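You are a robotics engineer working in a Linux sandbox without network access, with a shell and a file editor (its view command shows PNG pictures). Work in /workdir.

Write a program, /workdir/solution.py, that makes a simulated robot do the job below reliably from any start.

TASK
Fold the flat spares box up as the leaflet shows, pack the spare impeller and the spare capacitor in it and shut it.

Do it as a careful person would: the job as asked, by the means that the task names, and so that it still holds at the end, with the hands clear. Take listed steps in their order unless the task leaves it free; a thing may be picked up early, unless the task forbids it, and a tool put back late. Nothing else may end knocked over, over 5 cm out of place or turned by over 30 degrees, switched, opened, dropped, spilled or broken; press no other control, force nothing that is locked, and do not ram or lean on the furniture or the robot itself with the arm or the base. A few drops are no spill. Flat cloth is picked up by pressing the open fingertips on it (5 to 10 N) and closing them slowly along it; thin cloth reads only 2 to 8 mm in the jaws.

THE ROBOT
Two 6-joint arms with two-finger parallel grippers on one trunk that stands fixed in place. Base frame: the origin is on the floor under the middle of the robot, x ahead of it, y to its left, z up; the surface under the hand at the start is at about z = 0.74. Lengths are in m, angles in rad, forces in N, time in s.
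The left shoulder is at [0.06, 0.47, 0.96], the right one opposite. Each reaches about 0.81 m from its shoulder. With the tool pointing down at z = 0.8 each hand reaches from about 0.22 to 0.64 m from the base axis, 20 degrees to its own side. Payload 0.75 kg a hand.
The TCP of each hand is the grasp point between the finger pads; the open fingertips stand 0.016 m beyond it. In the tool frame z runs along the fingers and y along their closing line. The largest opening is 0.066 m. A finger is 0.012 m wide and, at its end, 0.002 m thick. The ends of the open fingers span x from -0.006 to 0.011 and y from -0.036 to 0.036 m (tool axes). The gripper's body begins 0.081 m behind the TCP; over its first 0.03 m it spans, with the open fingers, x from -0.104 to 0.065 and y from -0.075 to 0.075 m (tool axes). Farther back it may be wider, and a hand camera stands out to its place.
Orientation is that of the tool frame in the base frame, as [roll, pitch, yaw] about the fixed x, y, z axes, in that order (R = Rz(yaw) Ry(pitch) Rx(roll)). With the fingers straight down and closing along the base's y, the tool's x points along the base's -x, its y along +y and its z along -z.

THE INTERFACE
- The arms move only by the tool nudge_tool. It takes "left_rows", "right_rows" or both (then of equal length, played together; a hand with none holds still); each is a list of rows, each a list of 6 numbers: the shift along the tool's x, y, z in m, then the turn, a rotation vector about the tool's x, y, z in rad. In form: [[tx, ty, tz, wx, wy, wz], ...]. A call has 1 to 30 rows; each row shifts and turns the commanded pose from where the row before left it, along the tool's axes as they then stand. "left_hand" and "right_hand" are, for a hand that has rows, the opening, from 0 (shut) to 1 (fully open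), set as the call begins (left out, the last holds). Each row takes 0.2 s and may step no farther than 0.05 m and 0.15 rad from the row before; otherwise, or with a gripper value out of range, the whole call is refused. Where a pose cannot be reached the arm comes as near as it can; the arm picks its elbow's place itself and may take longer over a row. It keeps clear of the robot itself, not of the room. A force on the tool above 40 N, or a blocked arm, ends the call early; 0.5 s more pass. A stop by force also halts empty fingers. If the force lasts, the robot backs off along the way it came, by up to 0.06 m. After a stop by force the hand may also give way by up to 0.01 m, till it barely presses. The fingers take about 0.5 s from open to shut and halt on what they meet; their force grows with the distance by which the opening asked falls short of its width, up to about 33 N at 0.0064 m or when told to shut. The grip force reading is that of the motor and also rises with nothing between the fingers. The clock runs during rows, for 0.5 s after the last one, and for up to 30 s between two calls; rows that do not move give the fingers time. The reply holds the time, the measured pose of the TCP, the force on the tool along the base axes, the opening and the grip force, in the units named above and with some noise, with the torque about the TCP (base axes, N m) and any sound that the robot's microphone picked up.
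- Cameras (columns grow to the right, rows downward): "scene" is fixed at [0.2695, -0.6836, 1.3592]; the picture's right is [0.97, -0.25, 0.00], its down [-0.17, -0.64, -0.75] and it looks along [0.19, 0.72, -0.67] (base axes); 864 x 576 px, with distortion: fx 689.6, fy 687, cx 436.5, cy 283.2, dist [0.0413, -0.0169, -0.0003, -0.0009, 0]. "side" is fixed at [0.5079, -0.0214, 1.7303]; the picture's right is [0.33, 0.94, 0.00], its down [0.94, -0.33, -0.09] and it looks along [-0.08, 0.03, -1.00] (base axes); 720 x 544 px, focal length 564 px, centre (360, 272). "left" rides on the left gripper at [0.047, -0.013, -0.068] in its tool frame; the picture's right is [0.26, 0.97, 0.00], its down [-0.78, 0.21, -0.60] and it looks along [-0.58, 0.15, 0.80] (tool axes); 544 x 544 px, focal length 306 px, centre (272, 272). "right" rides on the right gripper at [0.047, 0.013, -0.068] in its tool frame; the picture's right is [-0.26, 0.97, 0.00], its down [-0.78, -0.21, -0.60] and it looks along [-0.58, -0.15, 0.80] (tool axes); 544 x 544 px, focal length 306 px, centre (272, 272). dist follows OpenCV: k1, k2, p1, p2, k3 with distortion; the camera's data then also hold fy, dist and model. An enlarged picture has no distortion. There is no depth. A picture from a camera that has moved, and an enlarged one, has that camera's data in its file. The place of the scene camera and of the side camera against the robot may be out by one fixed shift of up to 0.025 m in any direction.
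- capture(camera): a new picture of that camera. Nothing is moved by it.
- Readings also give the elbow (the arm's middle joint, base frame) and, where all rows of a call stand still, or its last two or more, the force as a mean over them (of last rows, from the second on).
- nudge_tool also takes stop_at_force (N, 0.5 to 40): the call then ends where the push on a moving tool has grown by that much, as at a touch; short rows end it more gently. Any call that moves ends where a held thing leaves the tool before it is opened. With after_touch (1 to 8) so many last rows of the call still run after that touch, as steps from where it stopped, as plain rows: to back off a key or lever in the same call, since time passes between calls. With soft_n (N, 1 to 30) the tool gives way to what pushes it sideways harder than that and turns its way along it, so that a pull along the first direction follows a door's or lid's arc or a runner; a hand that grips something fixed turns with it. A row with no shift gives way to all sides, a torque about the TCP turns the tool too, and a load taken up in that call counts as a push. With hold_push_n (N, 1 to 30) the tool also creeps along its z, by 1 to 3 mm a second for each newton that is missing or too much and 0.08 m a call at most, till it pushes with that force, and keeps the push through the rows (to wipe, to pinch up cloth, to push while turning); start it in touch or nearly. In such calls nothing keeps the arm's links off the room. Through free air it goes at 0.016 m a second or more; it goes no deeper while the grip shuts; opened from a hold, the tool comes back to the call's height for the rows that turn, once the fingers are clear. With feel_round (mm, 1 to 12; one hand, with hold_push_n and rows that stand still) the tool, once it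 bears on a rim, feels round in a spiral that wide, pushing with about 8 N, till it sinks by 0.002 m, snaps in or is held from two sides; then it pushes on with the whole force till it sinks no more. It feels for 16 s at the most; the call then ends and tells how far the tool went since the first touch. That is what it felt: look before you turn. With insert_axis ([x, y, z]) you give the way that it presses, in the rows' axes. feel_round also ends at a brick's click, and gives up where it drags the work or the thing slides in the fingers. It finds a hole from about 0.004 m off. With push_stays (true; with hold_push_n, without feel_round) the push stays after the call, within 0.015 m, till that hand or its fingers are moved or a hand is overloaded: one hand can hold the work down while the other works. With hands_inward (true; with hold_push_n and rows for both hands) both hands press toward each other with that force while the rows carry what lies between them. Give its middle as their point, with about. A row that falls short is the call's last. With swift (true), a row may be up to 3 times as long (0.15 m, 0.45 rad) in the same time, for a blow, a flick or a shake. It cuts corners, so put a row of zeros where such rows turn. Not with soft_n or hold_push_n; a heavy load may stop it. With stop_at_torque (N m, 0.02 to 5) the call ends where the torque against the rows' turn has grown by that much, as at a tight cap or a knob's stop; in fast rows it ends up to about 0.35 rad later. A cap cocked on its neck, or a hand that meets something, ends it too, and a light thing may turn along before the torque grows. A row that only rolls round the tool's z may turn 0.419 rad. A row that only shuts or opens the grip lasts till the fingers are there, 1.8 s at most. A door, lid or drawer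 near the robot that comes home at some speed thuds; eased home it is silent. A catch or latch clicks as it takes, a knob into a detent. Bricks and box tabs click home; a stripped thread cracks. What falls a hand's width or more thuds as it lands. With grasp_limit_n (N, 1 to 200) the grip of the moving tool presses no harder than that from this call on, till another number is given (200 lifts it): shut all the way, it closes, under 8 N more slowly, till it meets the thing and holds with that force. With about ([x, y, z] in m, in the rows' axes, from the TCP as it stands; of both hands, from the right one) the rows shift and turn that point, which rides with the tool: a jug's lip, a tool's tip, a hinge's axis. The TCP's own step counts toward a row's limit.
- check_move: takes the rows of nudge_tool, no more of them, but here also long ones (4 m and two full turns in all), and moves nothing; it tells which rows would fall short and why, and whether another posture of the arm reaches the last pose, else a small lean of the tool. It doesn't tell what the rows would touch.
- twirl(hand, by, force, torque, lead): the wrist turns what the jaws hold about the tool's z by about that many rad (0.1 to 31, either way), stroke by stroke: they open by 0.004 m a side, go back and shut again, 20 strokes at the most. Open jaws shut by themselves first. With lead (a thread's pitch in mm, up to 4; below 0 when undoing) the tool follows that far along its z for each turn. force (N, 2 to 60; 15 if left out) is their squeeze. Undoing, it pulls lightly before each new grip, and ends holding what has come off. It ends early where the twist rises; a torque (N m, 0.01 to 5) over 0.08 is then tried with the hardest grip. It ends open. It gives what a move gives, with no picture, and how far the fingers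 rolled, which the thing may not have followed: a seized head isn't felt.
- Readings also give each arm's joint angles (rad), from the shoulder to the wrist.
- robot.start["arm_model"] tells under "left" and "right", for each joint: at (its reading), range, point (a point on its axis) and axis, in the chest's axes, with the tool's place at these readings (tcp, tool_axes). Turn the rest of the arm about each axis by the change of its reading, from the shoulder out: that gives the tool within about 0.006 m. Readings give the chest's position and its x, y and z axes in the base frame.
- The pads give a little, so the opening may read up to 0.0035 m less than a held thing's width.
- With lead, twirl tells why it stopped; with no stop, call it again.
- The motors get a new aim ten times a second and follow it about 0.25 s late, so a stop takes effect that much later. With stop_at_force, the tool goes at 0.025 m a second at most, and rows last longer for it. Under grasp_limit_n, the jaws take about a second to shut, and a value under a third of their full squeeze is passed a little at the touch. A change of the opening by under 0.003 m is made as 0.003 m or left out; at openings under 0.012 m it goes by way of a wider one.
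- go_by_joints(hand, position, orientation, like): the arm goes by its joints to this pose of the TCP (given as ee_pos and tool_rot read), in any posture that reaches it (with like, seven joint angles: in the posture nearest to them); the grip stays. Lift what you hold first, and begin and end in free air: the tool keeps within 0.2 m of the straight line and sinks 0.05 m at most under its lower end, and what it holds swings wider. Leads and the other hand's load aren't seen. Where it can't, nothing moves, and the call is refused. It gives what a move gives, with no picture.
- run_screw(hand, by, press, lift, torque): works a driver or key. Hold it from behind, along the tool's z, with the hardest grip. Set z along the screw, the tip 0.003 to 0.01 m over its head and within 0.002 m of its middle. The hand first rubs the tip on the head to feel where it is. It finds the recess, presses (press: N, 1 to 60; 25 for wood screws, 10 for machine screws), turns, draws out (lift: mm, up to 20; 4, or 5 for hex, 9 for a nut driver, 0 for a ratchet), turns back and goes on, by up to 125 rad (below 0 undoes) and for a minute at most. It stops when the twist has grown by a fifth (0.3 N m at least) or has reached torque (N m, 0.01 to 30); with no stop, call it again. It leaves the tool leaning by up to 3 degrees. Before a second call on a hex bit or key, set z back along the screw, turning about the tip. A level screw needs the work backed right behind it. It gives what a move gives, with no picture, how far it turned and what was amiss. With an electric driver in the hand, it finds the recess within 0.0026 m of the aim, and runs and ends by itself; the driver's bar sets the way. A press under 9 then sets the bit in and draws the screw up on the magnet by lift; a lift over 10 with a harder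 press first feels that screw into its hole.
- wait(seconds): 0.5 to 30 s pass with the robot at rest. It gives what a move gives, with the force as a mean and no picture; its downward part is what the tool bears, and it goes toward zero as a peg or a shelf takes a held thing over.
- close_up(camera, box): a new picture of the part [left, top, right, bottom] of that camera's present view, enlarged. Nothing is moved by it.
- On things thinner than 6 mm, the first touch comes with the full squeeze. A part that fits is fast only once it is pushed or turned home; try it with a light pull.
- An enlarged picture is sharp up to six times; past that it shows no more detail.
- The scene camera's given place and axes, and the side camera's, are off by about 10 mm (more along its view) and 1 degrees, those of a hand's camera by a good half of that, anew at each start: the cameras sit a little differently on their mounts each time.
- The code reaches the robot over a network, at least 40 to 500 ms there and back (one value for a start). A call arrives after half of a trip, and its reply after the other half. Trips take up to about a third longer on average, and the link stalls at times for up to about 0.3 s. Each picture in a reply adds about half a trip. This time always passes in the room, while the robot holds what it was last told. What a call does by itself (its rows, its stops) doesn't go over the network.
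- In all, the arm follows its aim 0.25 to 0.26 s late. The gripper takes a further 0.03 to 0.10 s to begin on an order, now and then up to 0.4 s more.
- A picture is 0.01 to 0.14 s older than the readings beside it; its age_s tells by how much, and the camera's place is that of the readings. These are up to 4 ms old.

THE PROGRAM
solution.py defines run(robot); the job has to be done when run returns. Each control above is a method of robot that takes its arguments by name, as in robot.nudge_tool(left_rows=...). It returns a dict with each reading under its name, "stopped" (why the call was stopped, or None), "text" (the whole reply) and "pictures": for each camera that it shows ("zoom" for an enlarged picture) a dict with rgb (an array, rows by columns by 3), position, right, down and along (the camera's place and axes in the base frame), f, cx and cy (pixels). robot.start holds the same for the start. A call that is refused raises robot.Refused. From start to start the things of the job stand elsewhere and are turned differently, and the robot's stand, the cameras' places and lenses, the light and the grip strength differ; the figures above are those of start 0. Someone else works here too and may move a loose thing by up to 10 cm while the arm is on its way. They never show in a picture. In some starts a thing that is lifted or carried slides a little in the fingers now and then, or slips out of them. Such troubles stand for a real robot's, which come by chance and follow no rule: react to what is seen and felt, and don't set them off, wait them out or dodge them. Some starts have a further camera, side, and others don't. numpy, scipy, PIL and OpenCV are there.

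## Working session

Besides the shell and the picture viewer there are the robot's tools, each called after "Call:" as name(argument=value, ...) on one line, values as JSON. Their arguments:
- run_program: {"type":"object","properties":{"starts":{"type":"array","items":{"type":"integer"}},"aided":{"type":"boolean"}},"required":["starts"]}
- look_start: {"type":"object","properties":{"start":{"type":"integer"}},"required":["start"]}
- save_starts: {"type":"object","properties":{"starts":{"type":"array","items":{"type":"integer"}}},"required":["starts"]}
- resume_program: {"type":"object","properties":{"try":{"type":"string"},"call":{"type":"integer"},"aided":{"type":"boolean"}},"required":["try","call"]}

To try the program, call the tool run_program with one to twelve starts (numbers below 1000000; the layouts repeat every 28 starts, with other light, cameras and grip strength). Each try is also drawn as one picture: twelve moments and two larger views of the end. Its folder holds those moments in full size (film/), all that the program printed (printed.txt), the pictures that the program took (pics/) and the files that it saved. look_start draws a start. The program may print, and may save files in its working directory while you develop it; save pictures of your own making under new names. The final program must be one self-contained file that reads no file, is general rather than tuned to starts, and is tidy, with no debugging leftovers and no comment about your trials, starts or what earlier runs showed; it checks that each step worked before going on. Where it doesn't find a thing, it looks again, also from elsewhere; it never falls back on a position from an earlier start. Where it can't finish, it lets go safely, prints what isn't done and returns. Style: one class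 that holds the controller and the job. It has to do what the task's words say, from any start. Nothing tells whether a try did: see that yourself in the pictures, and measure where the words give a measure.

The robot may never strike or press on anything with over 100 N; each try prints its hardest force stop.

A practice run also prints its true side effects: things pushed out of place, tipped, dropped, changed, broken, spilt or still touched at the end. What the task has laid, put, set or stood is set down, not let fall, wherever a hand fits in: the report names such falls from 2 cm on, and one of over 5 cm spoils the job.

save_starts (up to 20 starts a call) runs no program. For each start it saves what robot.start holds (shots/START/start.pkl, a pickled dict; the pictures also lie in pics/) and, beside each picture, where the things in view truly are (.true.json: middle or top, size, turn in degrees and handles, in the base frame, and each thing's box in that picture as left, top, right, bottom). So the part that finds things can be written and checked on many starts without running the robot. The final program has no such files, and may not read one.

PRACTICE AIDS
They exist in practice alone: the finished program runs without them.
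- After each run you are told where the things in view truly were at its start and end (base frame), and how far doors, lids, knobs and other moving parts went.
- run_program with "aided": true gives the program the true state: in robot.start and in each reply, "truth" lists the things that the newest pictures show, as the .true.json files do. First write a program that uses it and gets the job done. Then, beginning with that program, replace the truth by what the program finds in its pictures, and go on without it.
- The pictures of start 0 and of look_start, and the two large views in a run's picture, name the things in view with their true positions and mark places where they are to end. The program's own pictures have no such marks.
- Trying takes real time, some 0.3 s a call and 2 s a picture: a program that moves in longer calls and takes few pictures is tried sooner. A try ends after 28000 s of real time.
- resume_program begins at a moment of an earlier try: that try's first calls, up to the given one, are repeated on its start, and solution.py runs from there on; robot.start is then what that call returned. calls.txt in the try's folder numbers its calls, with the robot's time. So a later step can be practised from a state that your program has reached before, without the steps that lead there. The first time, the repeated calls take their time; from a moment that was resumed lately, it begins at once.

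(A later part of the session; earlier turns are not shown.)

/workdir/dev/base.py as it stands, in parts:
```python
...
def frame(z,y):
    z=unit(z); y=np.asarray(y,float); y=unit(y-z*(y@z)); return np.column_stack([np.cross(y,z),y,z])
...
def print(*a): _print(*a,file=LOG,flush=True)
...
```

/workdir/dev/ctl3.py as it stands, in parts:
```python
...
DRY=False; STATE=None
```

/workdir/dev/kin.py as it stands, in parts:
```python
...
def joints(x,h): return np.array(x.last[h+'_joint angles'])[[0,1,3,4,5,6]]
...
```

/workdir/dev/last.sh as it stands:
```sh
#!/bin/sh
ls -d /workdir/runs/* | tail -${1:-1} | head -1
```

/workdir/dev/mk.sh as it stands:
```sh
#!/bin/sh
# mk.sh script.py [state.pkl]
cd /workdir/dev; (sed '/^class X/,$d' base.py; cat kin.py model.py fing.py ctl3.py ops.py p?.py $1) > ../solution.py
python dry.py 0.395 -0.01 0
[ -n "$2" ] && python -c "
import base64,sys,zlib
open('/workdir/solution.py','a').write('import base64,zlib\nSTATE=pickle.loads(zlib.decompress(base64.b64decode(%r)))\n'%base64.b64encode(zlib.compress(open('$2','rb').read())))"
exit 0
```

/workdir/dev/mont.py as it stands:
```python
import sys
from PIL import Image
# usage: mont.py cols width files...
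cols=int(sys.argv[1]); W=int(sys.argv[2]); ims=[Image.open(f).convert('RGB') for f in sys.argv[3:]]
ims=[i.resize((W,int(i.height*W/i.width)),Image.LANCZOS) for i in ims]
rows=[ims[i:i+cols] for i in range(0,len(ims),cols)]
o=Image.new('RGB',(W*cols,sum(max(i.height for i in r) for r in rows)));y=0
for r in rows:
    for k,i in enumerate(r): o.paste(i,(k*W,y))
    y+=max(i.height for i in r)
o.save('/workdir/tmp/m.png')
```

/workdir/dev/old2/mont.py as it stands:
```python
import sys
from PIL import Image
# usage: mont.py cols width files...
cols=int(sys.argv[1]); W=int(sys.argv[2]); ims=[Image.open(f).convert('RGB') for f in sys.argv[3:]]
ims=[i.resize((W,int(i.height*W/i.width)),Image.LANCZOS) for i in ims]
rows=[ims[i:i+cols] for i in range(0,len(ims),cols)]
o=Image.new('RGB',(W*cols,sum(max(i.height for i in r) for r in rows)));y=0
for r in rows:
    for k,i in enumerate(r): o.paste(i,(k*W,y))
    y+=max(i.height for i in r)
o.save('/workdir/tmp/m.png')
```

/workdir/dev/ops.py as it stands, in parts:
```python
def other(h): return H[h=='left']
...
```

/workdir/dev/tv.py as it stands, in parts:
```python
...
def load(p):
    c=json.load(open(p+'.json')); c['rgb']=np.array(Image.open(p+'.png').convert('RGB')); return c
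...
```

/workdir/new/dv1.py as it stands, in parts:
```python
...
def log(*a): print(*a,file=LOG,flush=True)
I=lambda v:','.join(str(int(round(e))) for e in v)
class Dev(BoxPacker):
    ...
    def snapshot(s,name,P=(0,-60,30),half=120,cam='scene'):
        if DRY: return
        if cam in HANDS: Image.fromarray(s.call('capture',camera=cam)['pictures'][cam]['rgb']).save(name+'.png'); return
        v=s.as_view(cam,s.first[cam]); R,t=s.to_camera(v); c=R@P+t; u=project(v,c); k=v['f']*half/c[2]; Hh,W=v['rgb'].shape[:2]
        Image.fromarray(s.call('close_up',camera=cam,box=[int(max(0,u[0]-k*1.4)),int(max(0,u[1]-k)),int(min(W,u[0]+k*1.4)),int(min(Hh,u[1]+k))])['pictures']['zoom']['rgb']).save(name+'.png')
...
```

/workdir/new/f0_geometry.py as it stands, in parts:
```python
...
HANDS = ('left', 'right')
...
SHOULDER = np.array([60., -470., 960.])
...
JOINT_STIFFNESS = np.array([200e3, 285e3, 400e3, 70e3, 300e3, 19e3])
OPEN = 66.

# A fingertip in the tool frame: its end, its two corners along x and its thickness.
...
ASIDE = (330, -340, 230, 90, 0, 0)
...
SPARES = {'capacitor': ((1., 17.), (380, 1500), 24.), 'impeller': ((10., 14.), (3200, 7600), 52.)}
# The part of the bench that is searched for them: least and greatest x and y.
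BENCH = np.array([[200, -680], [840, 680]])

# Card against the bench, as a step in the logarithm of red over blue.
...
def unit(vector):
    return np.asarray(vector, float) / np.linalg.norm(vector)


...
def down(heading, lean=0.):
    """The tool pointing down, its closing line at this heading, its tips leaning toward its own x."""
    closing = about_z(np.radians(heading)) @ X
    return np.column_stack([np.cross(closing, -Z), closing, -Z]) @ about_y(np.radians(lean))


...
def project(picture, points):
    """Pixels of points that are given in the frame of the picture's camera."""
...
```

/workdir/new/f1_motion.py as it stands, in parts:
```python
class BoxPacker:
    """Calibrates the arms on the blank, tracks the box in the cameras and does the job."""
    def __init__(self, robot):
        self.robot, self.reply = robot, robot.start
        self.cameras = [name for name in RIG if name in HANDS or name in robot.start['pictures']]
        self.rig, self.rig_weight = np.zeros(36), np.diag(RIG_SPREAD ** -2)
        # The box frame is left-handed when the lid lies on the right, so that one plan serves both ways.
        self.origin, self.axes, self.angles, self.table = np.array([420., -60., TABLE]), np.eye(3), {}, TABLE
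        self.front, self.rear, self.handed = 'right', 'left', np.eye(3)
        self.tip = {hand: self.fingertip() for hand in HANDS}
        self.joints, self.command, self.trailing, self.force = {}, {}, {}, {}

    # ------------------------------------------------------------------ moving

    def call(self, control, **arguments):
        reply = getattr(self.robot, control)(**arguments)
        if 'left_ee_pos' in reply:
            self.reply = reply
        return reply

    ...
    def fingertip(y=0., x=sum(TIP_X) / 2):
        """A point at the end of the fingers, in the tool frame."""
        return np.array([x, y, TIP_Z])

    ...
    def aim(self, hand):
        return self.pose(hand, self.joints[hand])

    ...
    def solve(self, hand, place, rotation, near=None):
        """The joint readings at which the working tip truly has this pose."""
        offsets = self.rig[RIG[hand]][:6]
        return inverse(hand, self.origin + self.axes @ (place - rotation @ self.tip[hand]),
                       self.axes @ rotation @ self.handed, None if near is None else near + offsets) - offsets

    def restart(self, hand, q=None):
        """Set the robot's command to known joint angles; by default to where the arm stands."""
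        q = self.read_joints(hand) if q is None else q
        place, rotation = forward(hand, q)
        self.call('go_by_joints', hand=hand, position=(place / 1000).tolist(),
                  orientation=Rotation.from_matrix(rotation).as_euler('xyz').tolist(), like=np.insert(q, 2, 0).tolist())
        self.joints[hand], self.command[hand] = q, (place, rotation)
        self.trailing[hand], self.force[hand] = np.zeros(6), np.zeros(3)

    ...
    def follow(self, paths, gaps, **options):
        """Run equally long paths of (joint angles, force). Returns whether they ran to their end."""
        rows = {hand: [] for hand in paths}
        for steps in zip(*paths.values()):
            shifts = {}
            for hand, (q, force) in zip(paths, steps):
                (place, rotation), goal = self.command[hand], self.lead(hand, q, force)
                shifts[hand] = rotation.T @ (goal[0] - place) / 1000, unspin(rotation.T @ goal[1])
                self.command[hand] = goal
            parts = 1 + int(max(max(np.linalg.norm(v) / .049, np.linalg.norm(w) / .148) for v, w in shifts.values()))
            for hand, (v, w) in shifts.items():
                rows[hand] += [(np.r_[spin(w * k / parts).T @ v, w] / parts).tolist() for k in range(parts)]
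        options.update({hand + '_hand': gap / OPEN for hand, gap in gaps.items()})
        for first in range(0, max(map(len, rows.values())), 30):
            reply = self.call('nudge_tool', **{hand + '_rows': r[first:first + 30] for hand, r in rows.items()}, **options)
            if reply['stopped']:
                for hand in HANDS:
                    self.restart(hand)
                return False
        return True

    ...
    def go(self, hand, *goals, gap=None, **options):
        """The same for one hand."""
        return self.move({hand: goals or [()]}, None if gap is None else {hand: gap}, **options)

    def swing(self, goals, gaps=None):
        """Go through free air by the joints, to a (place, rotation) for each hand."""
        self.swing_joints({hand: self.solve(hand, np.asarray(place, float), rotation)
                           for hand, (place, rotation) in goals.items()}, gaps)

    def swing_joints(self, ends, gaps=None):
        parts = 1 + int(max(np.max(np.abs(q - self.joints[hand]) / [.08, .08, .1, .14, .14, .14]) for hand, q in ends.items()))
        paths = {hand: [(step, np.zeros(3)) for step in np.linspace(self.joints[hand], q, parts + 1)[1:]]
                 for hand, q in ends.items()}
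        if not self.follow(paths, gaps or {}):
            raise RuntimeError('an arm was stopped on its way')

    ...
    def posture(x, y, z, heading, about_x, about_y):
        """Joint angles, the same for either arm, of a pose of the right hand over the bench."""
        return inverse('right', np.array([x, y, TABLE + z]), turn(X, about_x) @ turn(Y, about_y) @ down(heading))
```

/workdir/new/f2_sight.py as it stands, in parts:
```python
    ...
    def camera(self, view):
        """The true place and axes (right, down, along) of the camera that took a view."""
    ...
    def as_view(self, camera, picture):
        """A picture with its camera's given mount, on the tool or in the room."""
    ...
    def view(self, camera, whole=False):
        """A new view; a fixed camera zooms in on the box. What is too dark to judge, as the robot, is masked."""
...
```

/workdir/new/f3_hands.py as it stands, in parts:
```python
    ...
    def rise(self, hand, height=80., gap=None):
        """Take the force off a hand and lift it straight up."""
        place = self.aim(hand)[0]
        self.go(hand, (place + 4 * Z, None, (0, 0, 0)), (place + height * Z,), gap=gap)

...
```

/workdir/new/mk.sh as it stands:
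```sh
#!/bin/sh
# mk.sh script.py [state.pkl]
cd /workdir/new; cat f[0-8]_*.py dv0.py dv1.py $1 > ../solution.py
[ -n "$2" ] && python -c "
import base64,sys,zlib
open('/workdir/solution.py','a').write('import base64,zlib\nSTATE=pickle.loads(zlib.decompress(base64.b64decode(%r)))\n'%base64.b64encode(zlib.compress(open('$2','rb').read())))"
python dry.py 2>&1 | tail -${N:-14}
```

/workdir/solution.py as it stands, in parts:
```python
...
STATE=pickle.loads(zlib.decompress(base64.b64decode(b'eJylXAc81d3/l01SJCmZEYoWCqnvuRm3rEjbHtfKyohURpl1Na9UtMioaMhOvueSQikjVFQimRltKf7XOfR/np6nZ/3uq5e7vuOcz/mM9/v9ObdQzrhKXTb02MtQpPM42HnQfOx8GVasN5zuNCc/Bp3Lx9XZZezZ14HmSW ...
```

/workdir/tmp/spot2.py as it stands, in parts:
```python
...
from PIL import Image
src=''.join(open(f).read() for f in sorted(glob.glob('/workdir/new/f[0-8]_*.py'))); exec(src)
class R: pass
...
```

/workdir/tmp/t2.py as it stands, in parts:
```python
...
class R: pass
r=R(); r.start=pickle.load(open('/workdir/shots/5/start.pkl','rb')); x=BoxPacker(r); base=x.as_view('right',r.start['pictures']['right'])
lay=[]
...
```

```bash
cd /workdir/new; python - <<'E'
s=open('f0_geometry.py').read()
s=s.replace('''OPEN = 66.
''','''JOINT_RANGE = np.array([[-1.5, -1., .66, -2.9, .3, -2.8], [1.5, 1.19, 2.45, 2.9, 2.1, 2.8]])
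OPEN = 66.
''')
s=s.replace('''# The part of the bench that is searched for them: least and greatest x and y.
BENCH = np.array([[200, -680], [840, 680]])
''','''# The part of the bench that is searched for them, and the places to look down from, on the right and mirrored.
BENCH = np.array([[200, -680], [840, 680]])
LOOKOUTS = ((520, -330), (400, -450), (380, -60), (620, -220), (560, -520), (320, -260))
''')
open('f0_geometry.py','w').write(s)
s=open('f1_motion.py').read()
s=s.replace("""        self.joints, self.command, self.trailing, self.force = {}, {}, {}, {}
""","""        self.joints, self.command, self.trailing, self.force = {}, {}, {}, {}
        self.last_seen = {}
""")
s=s.replace("            if reply['stopped']:\n","            if reply['stopped'] or 'out of reach' in reply['text']:\n")
s=s.replace('''    def restart(self''','''    def reaches(self, hand, place, rotation):
        """Whether the arm gets to this pose with its joints well inside their ranges."""
        try:
            q = self.solve(hand, place, rotation)
        except RuntimeError:
            return False
        return (JOINT_RANGE[0] < q).all() and (q < JOINT_RANGE[1]).all()

    def from_bench(self, place, rotation):
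        """A pose in the robot's base frame, in the box frame."""
        return self.axes.T @ (place - self.origin), self.axes.T @ rotation @ self.handed

    def restart(self''')
open('f1_motion.py','w').write(s)
E
cat > f6_spares.py <<'E'

    # ------------------------------------------------------------------ the spares

    def bench_map(self, view, height):
        """A view laid on a level plane over the bench, one pixel to the mm, its rows along x."""
        place, axes = self.camera(view)
        points = np.stack(np.meshgrid(*map(np.arange, *BENCH), [self.table + height], indexing='ij'), -1)[:, :, 0]
        return cv2.remap(cv2.GaussianBlur(view['rgb'].astype('f4'), (0, 0), .8),
                         project(view, (points - place) @ axes).astype('f4'), None, cv2.INTER_LINEAR)

    def dark_things(self, view, heights):
        """The outlines of the dark, colourless things that stand free and fill their footprint between two heights."""
        colours, upper = (self.bench_map(view, height) for height in heights)
        lights = colours.max(2), upper.max(2)
        seen = np.r_[lights[0][lights[0] > 0], 1.]
        level = np.median(seen[seen > .55 * np.percentile(seen, 90)])
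        around = cv2.morphologyEx(cv2.blur(lights[0], (5, 5)), cv2.MORPH_CLOSE, np.ones((121, 121), 'u1'))
        for share in (.6, .52, .68):
            dark = [cv2.morphologyEx((light < share * np.clip(around, .8 * level, 1.2 * level)).astype('u1'),
                                     cv2.MORPH_CLOSE, np.ones((5, 5), 'u1')) for light in lights]
            labels = cv2.connectedComponents(cv2.morphologyEx(dark[0], cv2.MORPH_OPEN, np.ones((5, 5), 'u1')))[1]
            solid = cv2.morphologyEx(dark[0] & dark[1], cv2.MORPH_OPEN, np.ones((3, 3), 'u1'))
            for contour in cv2.findContours(solid, cv2.RETR_LIST, cv2.CHAIN_APPROX_NONE)[0]:
                if not 300 < cv2.contourArea(contour) < 9000:
                    continue
                blob = cv2.drawContours(0 * solid, [contour], 0, 1, -1) > 0
                whole = labels == np.sort(labels[blob])[blob.sum() // 2]
                if whole.sum() < 1.6 * blob.sum() + 1200:
                    ring = (cv2.dilate(whole.astype('u1'), np.ones((13, 13), 'u1')) > 0) & ~whole
                    ratio = (np.median(colours[blob], 0) + 8) / (np.median(colours[ring], 0) + 8)
                    if ratio[0] < 1.1 * ratio[2] and ratio[0] < .72:
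                        yield contour, blob

    def spot(self, view, spare):
        """The place of a spare on the bench and its heading: that of a long side or of a blade. None if not seen."""
        heights, (least, most), radius = SPARES[spare]
        for contour, blob in self.dark_things(view, heights):
            middle, reach = cv2.minEnclosingCircle(contour)
            if least < cv2.contourArea(contour) < most and radius - 11 < reach < radius + 6:
                if spare == 'capacitor':
                    middle, size, angle = cv2.minAreaRect(contour)
                    heading = 90 * (size[0] > size[1]) - angle
                else:
                    offsets = (np.argwhere(blob) - middle[::-1]) @ (1, 1j)
                    heading = np.degrees(np.angle(np.exp(5j * np.angle(offsets[abs(abs(offsets) - 25) < 5])).sum())) / 5
                return np.r_[BENCH[0] + middle[::-1], self.table], heading
        return None

    @staticmethod
    def hand_for(place):
        return 'left' if place[1] > 0 else 'right'

    def stand_aside(self):
        """Bring the hands up to their own sides, one after the other."""
        for hand in HANDS:
            if np.abs(self.joints[hand] - self.posture(*ASIDE)).max() > .01:
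                self.swing_joints({hand: self.posture(*ASIDE)}, {hand: OPEN})

    def look_down(self, place, height, attempt):
        """A view from straight over a place on the bench, or as near as an arm gets; each attempt turns it anew."""
        hand = self.hand_for(place)
        if np.linalg.norm(self.aim(hand)[0][:2] - self.from_bench(place, np.eye(3))[0][:2]) > 130:
            self.stand_aside()
        side = 1 if hand == 'right' else -1
        outward = unit((place - SHOULDER * (1, side, 1)) * (X + Y))
        rotation = down(np.degrees(np.arctan2(outward[1], outward[0])) - 90 + side * (-35, 35, -70, 70)[attempt % 4], 20)
        self.tip[hand] = self.fingertip()
        for offset in sorted(range(-300, 200, 15), key=abs):
            goal = self.from_bench(place + height * Z + offset * outward, rotation)
            if self.reaches(hand, *goal):
                self.swing({hand: goal}, {hand: OPEN})
                break
        return self.as_view(hand, self.call('capture', camera=hand)['pictures'][hand])

    def find(self, spare):
        """Look for a spare where it was last seen, then all over the bench, and measure it from close by."""
        first = 1 if spare == 'impeller' else -1
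        lookouts = [(np.array([x, y * side, self.table]), 250) for x, y in LOOKOUTS for side in (first, -first)]
        if spare in self.last_seen:
            lookouts = [(self.last_seen[spare], height) for height in (115, 250, 250)] + lookouts
        for attempt, (place, height) in enumerate(lookouts):
            found = self.spot(self.look_down(place, height, attempt), spare)
            for closer in range(4 if found else 0):
                if found and height < 200 and np.linalg.norm(found[0] - place) < 20:
                    self.last_seen[spare] = found[0]
                    return found
                place, height = found[0] if found else place, 115
                found = self.spot(self.look_down(place, height, closer), spare)
        raise RuntimeError(f'the {spare} was not found')
E
cat > x5.py <<'E'
def run(robot):
    s=Dev(robot,STATE); h='right'
    def tr(n): t=s.truth.get('spare '+n); return t and (I(np.array(t['centre'])*1000),t['yaw'],t['tilt'])
    if DRY: return
    for n in SPARES: f=s.find(n); log(n,f,tr(n),s.calls)
    for k,(dh,gap) in enumerate(((0,40),(0,40),(9,40),(18,40),(27,40))):
        p,hd=s.find('impeller'); log('found',I(p),round(hd),tr('impeller'))
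        hd=hd+dh+36*round((90-hd)/36); P,R=s.from_bench(p,down(hd))
        s.swing({h:(P+60*Z,R)},{h:gap}); s.go(h,(P+32*Z,)); s.go(h,(P+14*Z,),step=2,stop_at_force=8); s.go(h,(s.place(h),None,-2*Z))
        s.snapshot(f'a{k}',cam=h)
        s.go(h,gap=0,stay=3); s.go(h,(s.place(h)+25*Z,None,(0,0,0))); log(tr('impeller'))
        if k==1: s.snapshot('side',P+30*Z,50)
        s.go(h,(s.aim(h)[0]-25*Z,),step=4); s.go(h,gap=gap,stay=2); s.rise(h,60)
E
N=30 ./mk.sh x5.py ../runs/051_start5/state_found.pkl
```

```text
time 0
```

Call:
resume_program(try="051_start5", call=48, aided=true)

```text
start 5: the program crashed; ended at 718 s after 182 calls; force stops 0; side effects: none; picture: runs/067_start5/film.png
truly, at the start (base frame, m): flat spares box middle [0.387, -0.017, 0.741], turned -14.0 degrees; spare impeller middle [0.534, -0.287, 0.752], turned -124.0 degrees; flat spares box inside top [0.387, -0.015, 0.743], turned -14.0 degrees; spare capacitor middle [0.41, 0.456, 0.752], turned 113.0 degrees; flat spares box inner wall middle [0.349, -0.166, 0.741], turned to 0.0 degrees (shut 90.0, open 0.0); flat spares box wall top middle [0.355, -0.14, 0.741], turned to -0.0 degrees (shut 90.0, open 0.0); flat spares box front wall middle [0.362, -0.114, 0.741], turned to -0.0 degrees (shut 90.0, open 0.0); flat spares box right front ear middle [0.478, -0.146, 0.741], turned to -0.0 degrees (shut 90.0, open 0.0); flat spares box left front ear middle [0.245, -0.087, 0.741], turned to -0.0 degrees (shut 90.0, open 0.0); flat spares box right side middle [0.503, -0.047, 0.741], turned to 0.0 degrees (shut 90.0, open 0.0); flat spares box left lid wing middle [0.329, 0.202, 0.741], turned to 0.0 degrees (shut 90.0, open 0.0); flat spares box left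 back ear middle [0.295, 0.109, 0.741], turned to 0.0 degrees (shut 90.0, open 0.0); flat spares box lid middle [0.435, 0.172, 0.741], turned to 0.0 degrees (shut 90.0, open 0.0); flat spares box left side middle [0.27, 0.012, 0.741], turned to 0.0 degrees (shut 90.0, open 0.0); flat spares box back wall middle [0.411, 0.08, 0.741], turned to -0.0 degrees (shut 90.0, open 0.0); flat spares box lid flap middle [0.457, 0.26, 0.741], turned to 0.0 degrees (shut 90.0, open 0.0)
truly, at the end (base frame, m): flat spares box middle [0.387, -0.017, 0.741], turned -14.0 degrees; spare impeller middle [0.534, -0.287, 0.752], turned -124.0 degrees; flat spares box inside top [0.387, -0.015, 0.743], turned -14.0 degrees; spare capacitor middle [0.41, 0.456, 0.752], turned 113.0 degrees; flat spares box left lid wing middle [0.329, 0.202, 0.741], turned to 0.0 degrees (shut 90.0, open 0.0); flat spares box inner wall middle [0.349, -0.166, 0.741], turned to 0.0 degrees (shut 90.0, open 0.0); flat spares box left back ear middle [0.295, 0.109, 0.741], turned to 0.0 degrees (shut 90.0, open 0.0); flat spares box lid flap middle [0.457, 0.26, 0.741], turned to 0.0 degrees (shut 90.0, open 0.0); flat spares box lid middle [0.435, 0.172, 0.741], turned to 0.0 degrees (shut 90.0, open 0.0); flat spares box wall top middle [0.355, -0.14, 0.741], turned to -0.0 degrees (shut 90.0, open 0.0); flat spares box front wall middle [0.362, -0.114, 0.741], turned to -0.0 degrees (shut 90.0, open 0.0); flat spares box back wall middle [0.411, 0.08, 0.741], turned to -0.0 degrees (shut 90.0, open 0.0); flat spares box right front ear middle [0.478, -0.146, 0.741], turned to -0.0 degrees (shut 90.0, open 0.0); flat spares box left front ear middle [0.245, -0.087, 0.741], turned to -0.0 degrees (shut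 90.0, open 0.0); flat spares box left side middle [0.27, 0.012, 0.741], turned to 0.0 degrees (shut 90.0, open 0.0); flat spares box right lid wing middle [0.542, 0.148, 0.741], turned to 0.0 degrees (shut 90.0, open 0.0)
truly, parts that move: flat spares box inner wall turns from 90 (shut) to 0 (open) degrees: 0 at the start, 0 to 0 on the way, 0 at the end; flat spares box wall top turns from 90 (shut) to 0 (open) degrees: -0 at the start, -0 to -0 on the way, -0 at the end; flat spares box front wall turns from 90 (shut) to 0 (open) degrees: -0 at the start, -0 to -0 on the way, -0 at the end; flat spares box right front ear turns from 90 (shut) to 0 (open) degrees: -0 at the start, -0 to -0 on the way, -0 at the end; flat spares box left front ear turns from 90 (shut) to 0 (open) degrees: -0 at the start, -0 to -0 on the way, -0 at the end; flat spares box right side turns from 90 (shut) to 0 (open) degrees: 0 at the start, 0 to 0 on the way, 0 at the end; flat spares box left lid wing turns from 90 (shut) to 0 (open) degrees: 0 at the start, 0 to 0 on the way, 0 at the end; flat spares box left back ear turns from 90 (shut) to 0 (open) degrees: 0 at the start, 0 to 0 on the way, 0 at the end
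Traceback (most recent call last):
  File "solution.py", line 1266, in run
    p,hd=s.find('impeller'); log('found',I(p),round(hd),tr('impeller'))
         ~~~~~~^^^^^^^^^^^^
  File "solution.py", line 1152, in find
    raise RuntimeError(f'the {spare} was not found')
RuntimeError: the impeller was not found
```

```bash
cd /workdir; d=$(dev/last.sh); grep -v "stand_as\|look_down\|rise" $d/log.txt | cut -c1-150 ; python dev/mont.py 3 440 $d/a?.png $d/side.png
```

```text
capacitor (array([413.75      , 457.75012207, 739.66787759]), -66.80140686035156) ('410,456,752', 113.0, 0) 58
impeller (array([ 537.41195679, -286.23922729,  739.66787759]), np.float64(-31.600340026523174)) ('534,-287,752', -124.0, 0) 118Traceback (most recent call last):
  File "/workdir/dev/mont.py", line 4, in <module>
    cols=int(sys.argv[1]); W=int(sys.argv[2]); ims=[Image.open(f).convert('RGB') for f in sys.argv[3:]]
                                                    ~~~~~~~~~~^^^
    fp = builtins.open(filename, "rb")
FileNotFoundError: [Errno 2] No such file or directory: '/workdir/runs/067_start5/a?.png'
```

View /workdir/tmp/m.png

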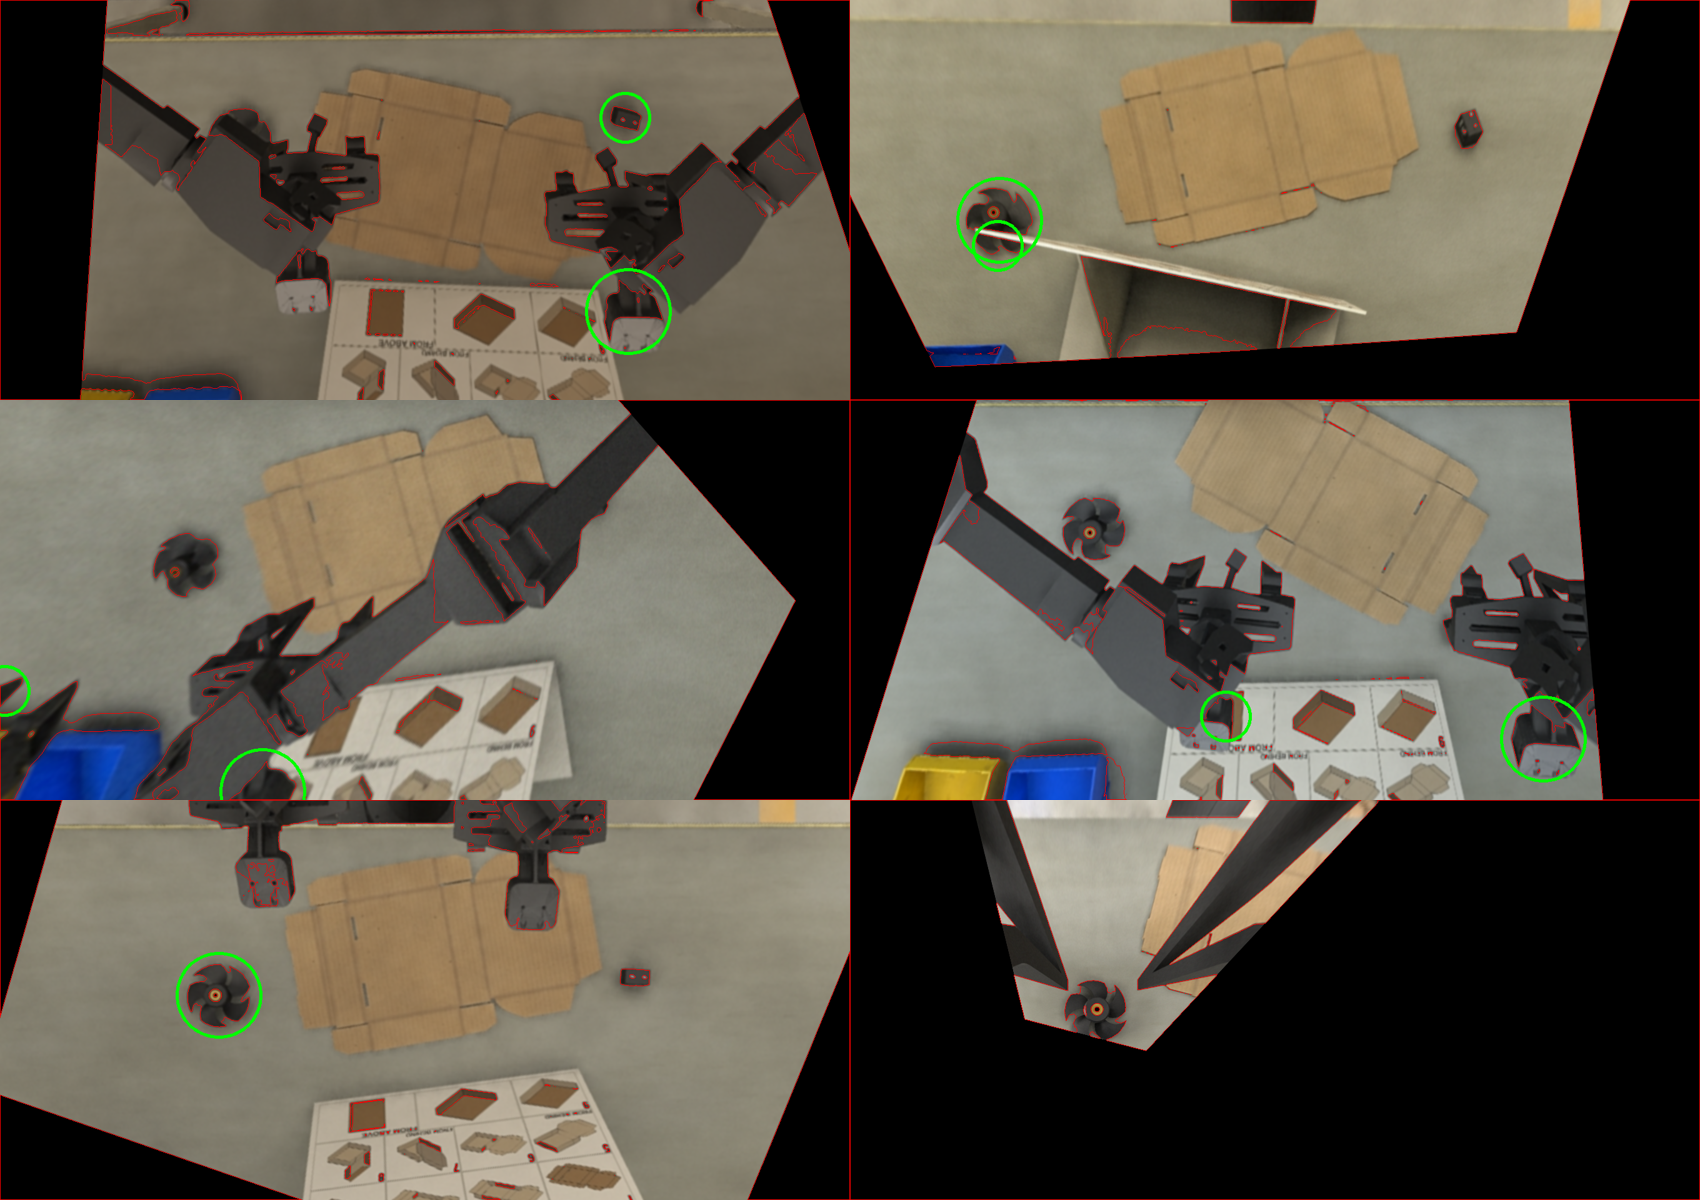

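```bash
cd /workdir; ls runs/067_start5/pics | grep png | wc -l; grep capture runs/067_start5/calls.txt | sed -n '1,200p' | awk '{print $1}' | tr '\n' ' ' | cut -c1-400; ls runs/067_start5/pics | grep png | sed -n '1,12p' | tr '\n' ' '; cat runs/067_start5/pics/$(ls runs/067_start5/pics | grep json | tail -1) | head -c 600
```

```text
59
4 5 6 7 10 12 14 16 18 20 22 24 29 31 33 35 37 39 41 43 50 53 56 58 61 63 67 70 73 76 78 82 86 90 93 95 99 102 105 108 111 114 118 122 125 129 133 136 139 142 144 148 151 154 156 159 163 166 169 172 174 178 181 184 188 191 194 198 202 205 209 212 215 218 221 224 226 230 
064_zoom.png 066_left.png 071_right.png 075_left.png 077_left.png 081_right.png 083_right.png 089_right.png 093_right.png 097_right.png 101_left.png 103_right.png {"position": [0.3245, 0.2777, 1.0837], "right": [0.6758, -0.7346, 0.0593], "down": [-0.7151, -0.6341, 0.2943], "along": [-0.1786, -0.2414, -0.9539], "f": 306.3, "cx": 272.0, "cy": 272.0, "age_s": 0.039}
```

```bash
cd /workdir; python dev/mont.py 4 400 $(ls runs/067_start5/pics/*right.png | sed -n '2,5p') $(ls runs/067_start5/pics/*right.png | sed -n '8,11p')
```

```text
(no output)
```

View /workdir/tmp/m.png

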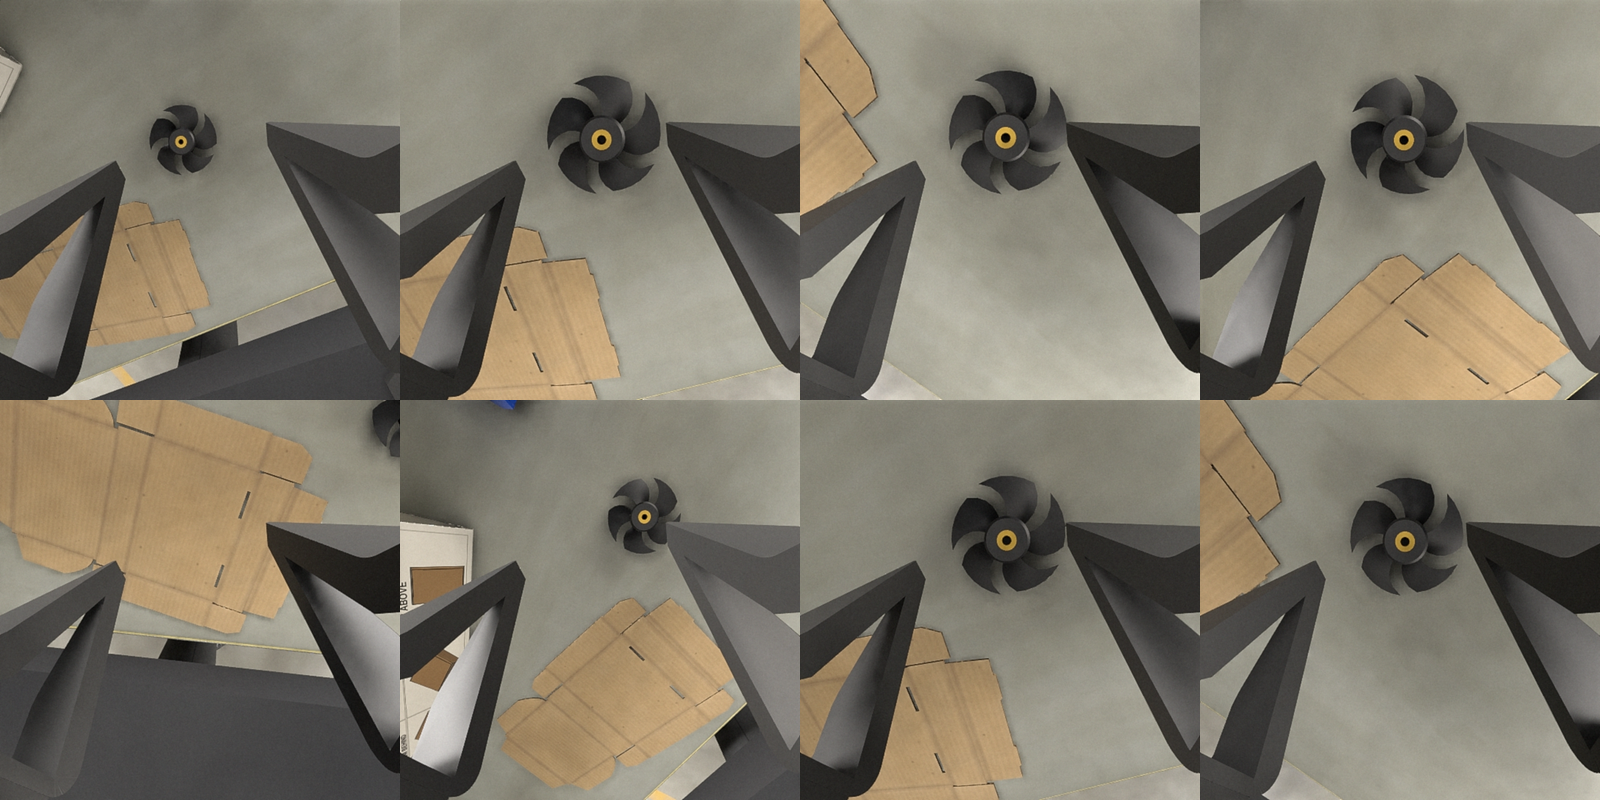

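```bash
cd /workdir/new; python - <<'E'
s=open('f6_spares.py').read()
s=s.replace("""        self.tip[hand] = self.fingertip()
        for offset in sorted(range(-300, 200, 15), key=abs):
            goal = self.from_bench(place + height * Z + offset * outward, rotation)
""","""        self.tip[hand] = self.fingertip()
        above = place - rotation @ (14, 0, height)
        for offset in sorted(range(-300, 200, 15), key=abs):
            goal = self.from_bench(above + offset * outward, rotation)
""").replace("115","135")
open('f6_spares.py','w').write(s)
s=open('x5.py').read()
s=s.replace("    for n in SPARES: f=s.find(n); log(n,f,tr(n),s.calls)\n","")
open('x5.py','w').write(s)
E
N=30 ./mk.sh x5.py ../runs/051_start5/state_found.pkl
```

```text
time 0
```

Call:
resume_program(try="051_start5", call=48, aided=true)

```text
start 5: the program crashed; ended at 294 s after 60 calls; force stops 0; side effects: none; picture: runs/068_start5/film.png
truly, at the start (base frame, m): flat spares box middle [0.387, -0.017, 0.741], turned -14.0 degrees; spare impeller middle [0.534, -0.287, 0.752], turned -124.0 degrees; flat spares box inside top [0.387, -0.015, 0.743], turned -14.0 degrees; spare capacitor middle [0.41, 0.456, 0.752], turned 113.0 degrees; flat spares box inner wall middle [0.349, -0.166, 0.741], turned to 0.0 degrees (shut 90.0, open 0.0); flat spares box wall top middle [0.355, -0.14, 0.741], turned to -0.0 degrees (shut 90.0, open 0.0); flat spares box front wall middle [0.362, -0.114, 0.741], turned to -0.0 degrees (shut 90.0, open 0.0); flat spares box right front ear middle [0.478, -0.146, 0.741], turned to -0.0 degrees (shut 90.0, open 0.0); flat spares box left front ear middle [0.245, -0.087, 0.741], turned to -0.0 degrees (shut 90.0, open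 0.0); flat spares box right side middle [0.503, -0.047, 0.741], turned to 0.0 degrees (shut 90.0, open 0.0); flat spares box left lid wing middle [0.329, 0.202, 0.741], turned to 0.0 degrees (shut 90.0, open 0.0); flat spares box left back ear middle [0.295, 0.109, 0.741], turned to 0.0 degrees (shut 90.0, open 0.0); flat spares box lid middle [0.435, 0.172, 0.741], turned to 0.0 degrees (shut 90.0, open 0.0); flat spares box left side middle [0.27, 0.012, 0.741], turned to 0.0 degrees (shut 90.0, open 0.0); flat spares box back wall middle [0.411, 0.08, 0.741], turned to -0.0 degrees (shut 90.0, open 0.0); flat spares box lid flap middle [0.457, 0.26, 0.741], turned to 0.0 degrees (shut 90.0, open 0.0)
truly, at the end (base frame, m): flat spares box middle [0.387, -0.017, 0.741], turned -14.0 degrees; spare impeller middle [0.534, -0.287, 0.752], turned -124.0 degrees; flat spares box inside top [0.387, -0.015, 0.743], turned -14.0 degrees; spare capacitor middle [0.41, 0.456, 0.752], turned 113.0 degrees; flat spares box lid flap middle [0.457, 0.26, 0.741], turned to 0.0 degrees (shut 90.0, open 0.0); flat spares box inner wall middle [0.349, -0.166, 0.741], turned to 0.0 degrees (shut 90.0, open 0.0); flat spares box left lid wing middle [0.329, 0.202, 0.741], turned to 0.0 degrees (shut 90.0, open 0.0); flat spares box wall top middle [0.355, -0.14, 0.741], turned to -0.0 degrees (shut 90.0, open 0.0); flat spares box lid middle [0.435, 0.172, 0.741], turned to 0.0 degrees (shut 90.0, open 0.0); flat spares box front wall middle [0.362, -0.114, 0.741], turned to -0.0 degrees (shut 90.0, open 0.0); flat spares box right front ear middle [0.478, -0.146, 0.741], turned to -0.0 degrees (shut 90.0, open 0.0); flat spares box left front ear middle [0.245, -0.087, 0.741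], turned to -0.0 degrees (shut 90.0, open 0.0); flat spares box left back ear middle [0.295, 0.109, 0.741], turned to 0.0 degrees (shut 90.0, open 0.0); flat spares box right lid wing middle [0.542, 0.148, 0.741], turned to 0.0 degrees (shut 90.0, open 0.0); flat spares box back wall middle [0.411, 0.08, 0.741], turned to -0.0 degrees (shut 90.0, open 0.0); flat spares box right side middle [0.503, -0.047, 0.741], turned to 0.0 degrees (shut 90.0, open 0.0)
truly, parts that move: flat spares box inner wall turns from 90 (shut) to 0 (open) degrees: 0 at the start, 0 to 0 on the way, 0 at the end; flat spares box wall top turns from 90 (shut) to 0 (open) degrees: -0 at the start, -0 to -0 on the way, -0 at the end; flat spares box front wall turns from 90 (shut) to 0 (open) degrees: -0 at the start, -0 to -0 on the way, -0 at the end; flat spares box right front ear turns from 90 (shut) to 0 (open) degrees: -0 at the start, -0 to -0 on the way, -0 at the end; flat spares box left front ear turns from 90 (shut) to 0 (open) degrees: -0 at the start, -0 to -0 on the way, -0 at the end; flat spares box right side turns from 90 (shut) to 0 (open) degrees: 0 at the start, 0 to 0 on the way, 0 at the end; flat spares box left lid wing turns from 90 (shut) to 0 (open) degrees: 0 at the start, 0 to 0 on the way, 0 at the end; flat spares box left back ear turns from 90 (shut) to 0 (open) degrees: 0 at the start, 0 to 0 on the way, 0 at the end
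Traceback (most recent call last):
  File "solution.py", line 1266, in run
    p,hd=s.find('impeller'); log('found',I(p),round(hd),tr('impeller'))
         ~~~~~~^^^^^^^^^^^^
  File "solution.py", line 1153, in find
    raise RuntimeError(f'the {spare} was not found')
RuntimeError: the impeller was not found
```

```bash
cd /workdir; d=$(dev/last.sh); grep -v "stand_as\|look_down\|rise" $d/log.txt | cut -c1-110 ; python dev/mont.py 3 440 $d/a?.png $d/side.png
```

```text
Traceback (most recent call last):
  File "/workdir/dev/mont.py", line 4, in <module>
    cols=int(sys.argv[1]); W=int(sys.argv[2]); ims=[Image.open(f).convert('RGB') for f in sys.argv[3:]]
                                                    ~~~~~~~~~~^^^
FileNotFoundError: [Errno 2] No such file or directory: '/workdir/runs/068_start5/a?.png'
```

```bash
cd /workdir; cat > tmp/spot4.py <<'E'
import glob,json,pickle,time,numpy as np,sys
from PIL import Image
src=''.join(open(f).read() for f in sorted(glob.glob('/workdir/new/f[0-8]_*.py')))
src=src.replace("                if whole.sum() <","                print('   whole',share,whole.sum(),blob.sum())\n                if whole.sum() <").replace("                    if ratio[0] <","                    print('   ratio',ratio)\n                    if ratio[0] <").replace("            if least < cv2","            print('   area',cv2.contourArea(contour),reach)\n            if least < cv2")
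exec(src)
class R: pass
r=R(); r.start=pickle.load(open('/workdir/shots/5/start.pkl','rb')); s=BoxPacker(r)
for f in sys.argv[2:]:
    p=json.load(open(f[:-4]+'.json')); p['rgb']=np.array(Image.open(f).convert('RGB')); print(f,s.spot(s.as_view('scene',p),sys.argv[1]))
E
python tmp/spot4.py impeller $(ls runs/068_start5/pics/*right.png | sed -n '2,3p') $(ls runs/067_start5/pics/*right.png | sed -n '2,2p'); python dev/mont.py 4 300 $(ls runs/068_start5/pics/*right.png | sed -n '2,5p')
```

```text
   whole 0.6 132415 600
   whole 0.68 126639 363
runs/068_start5/pics/069_right.png None
   whole 0.6 129212 343
   whole 0.6 129212 6757
   whole 0.52 131801 383
   whole 0.52 131801 7210
   whole 0.68 126917 6120
runs/068_start5/pics/075_right.png None
   whole 0.6 304078 357
   whole 0.6 6480 6616
   ratio [0.49517363 0.4965333  0.53119814]
   area 6443.5 48.887046813964844
runs/067_start5/pics/081_right.png (array([ 537.58615112, -284.13687134,  740.        ]), np.float64(-28.935229413214017))
```

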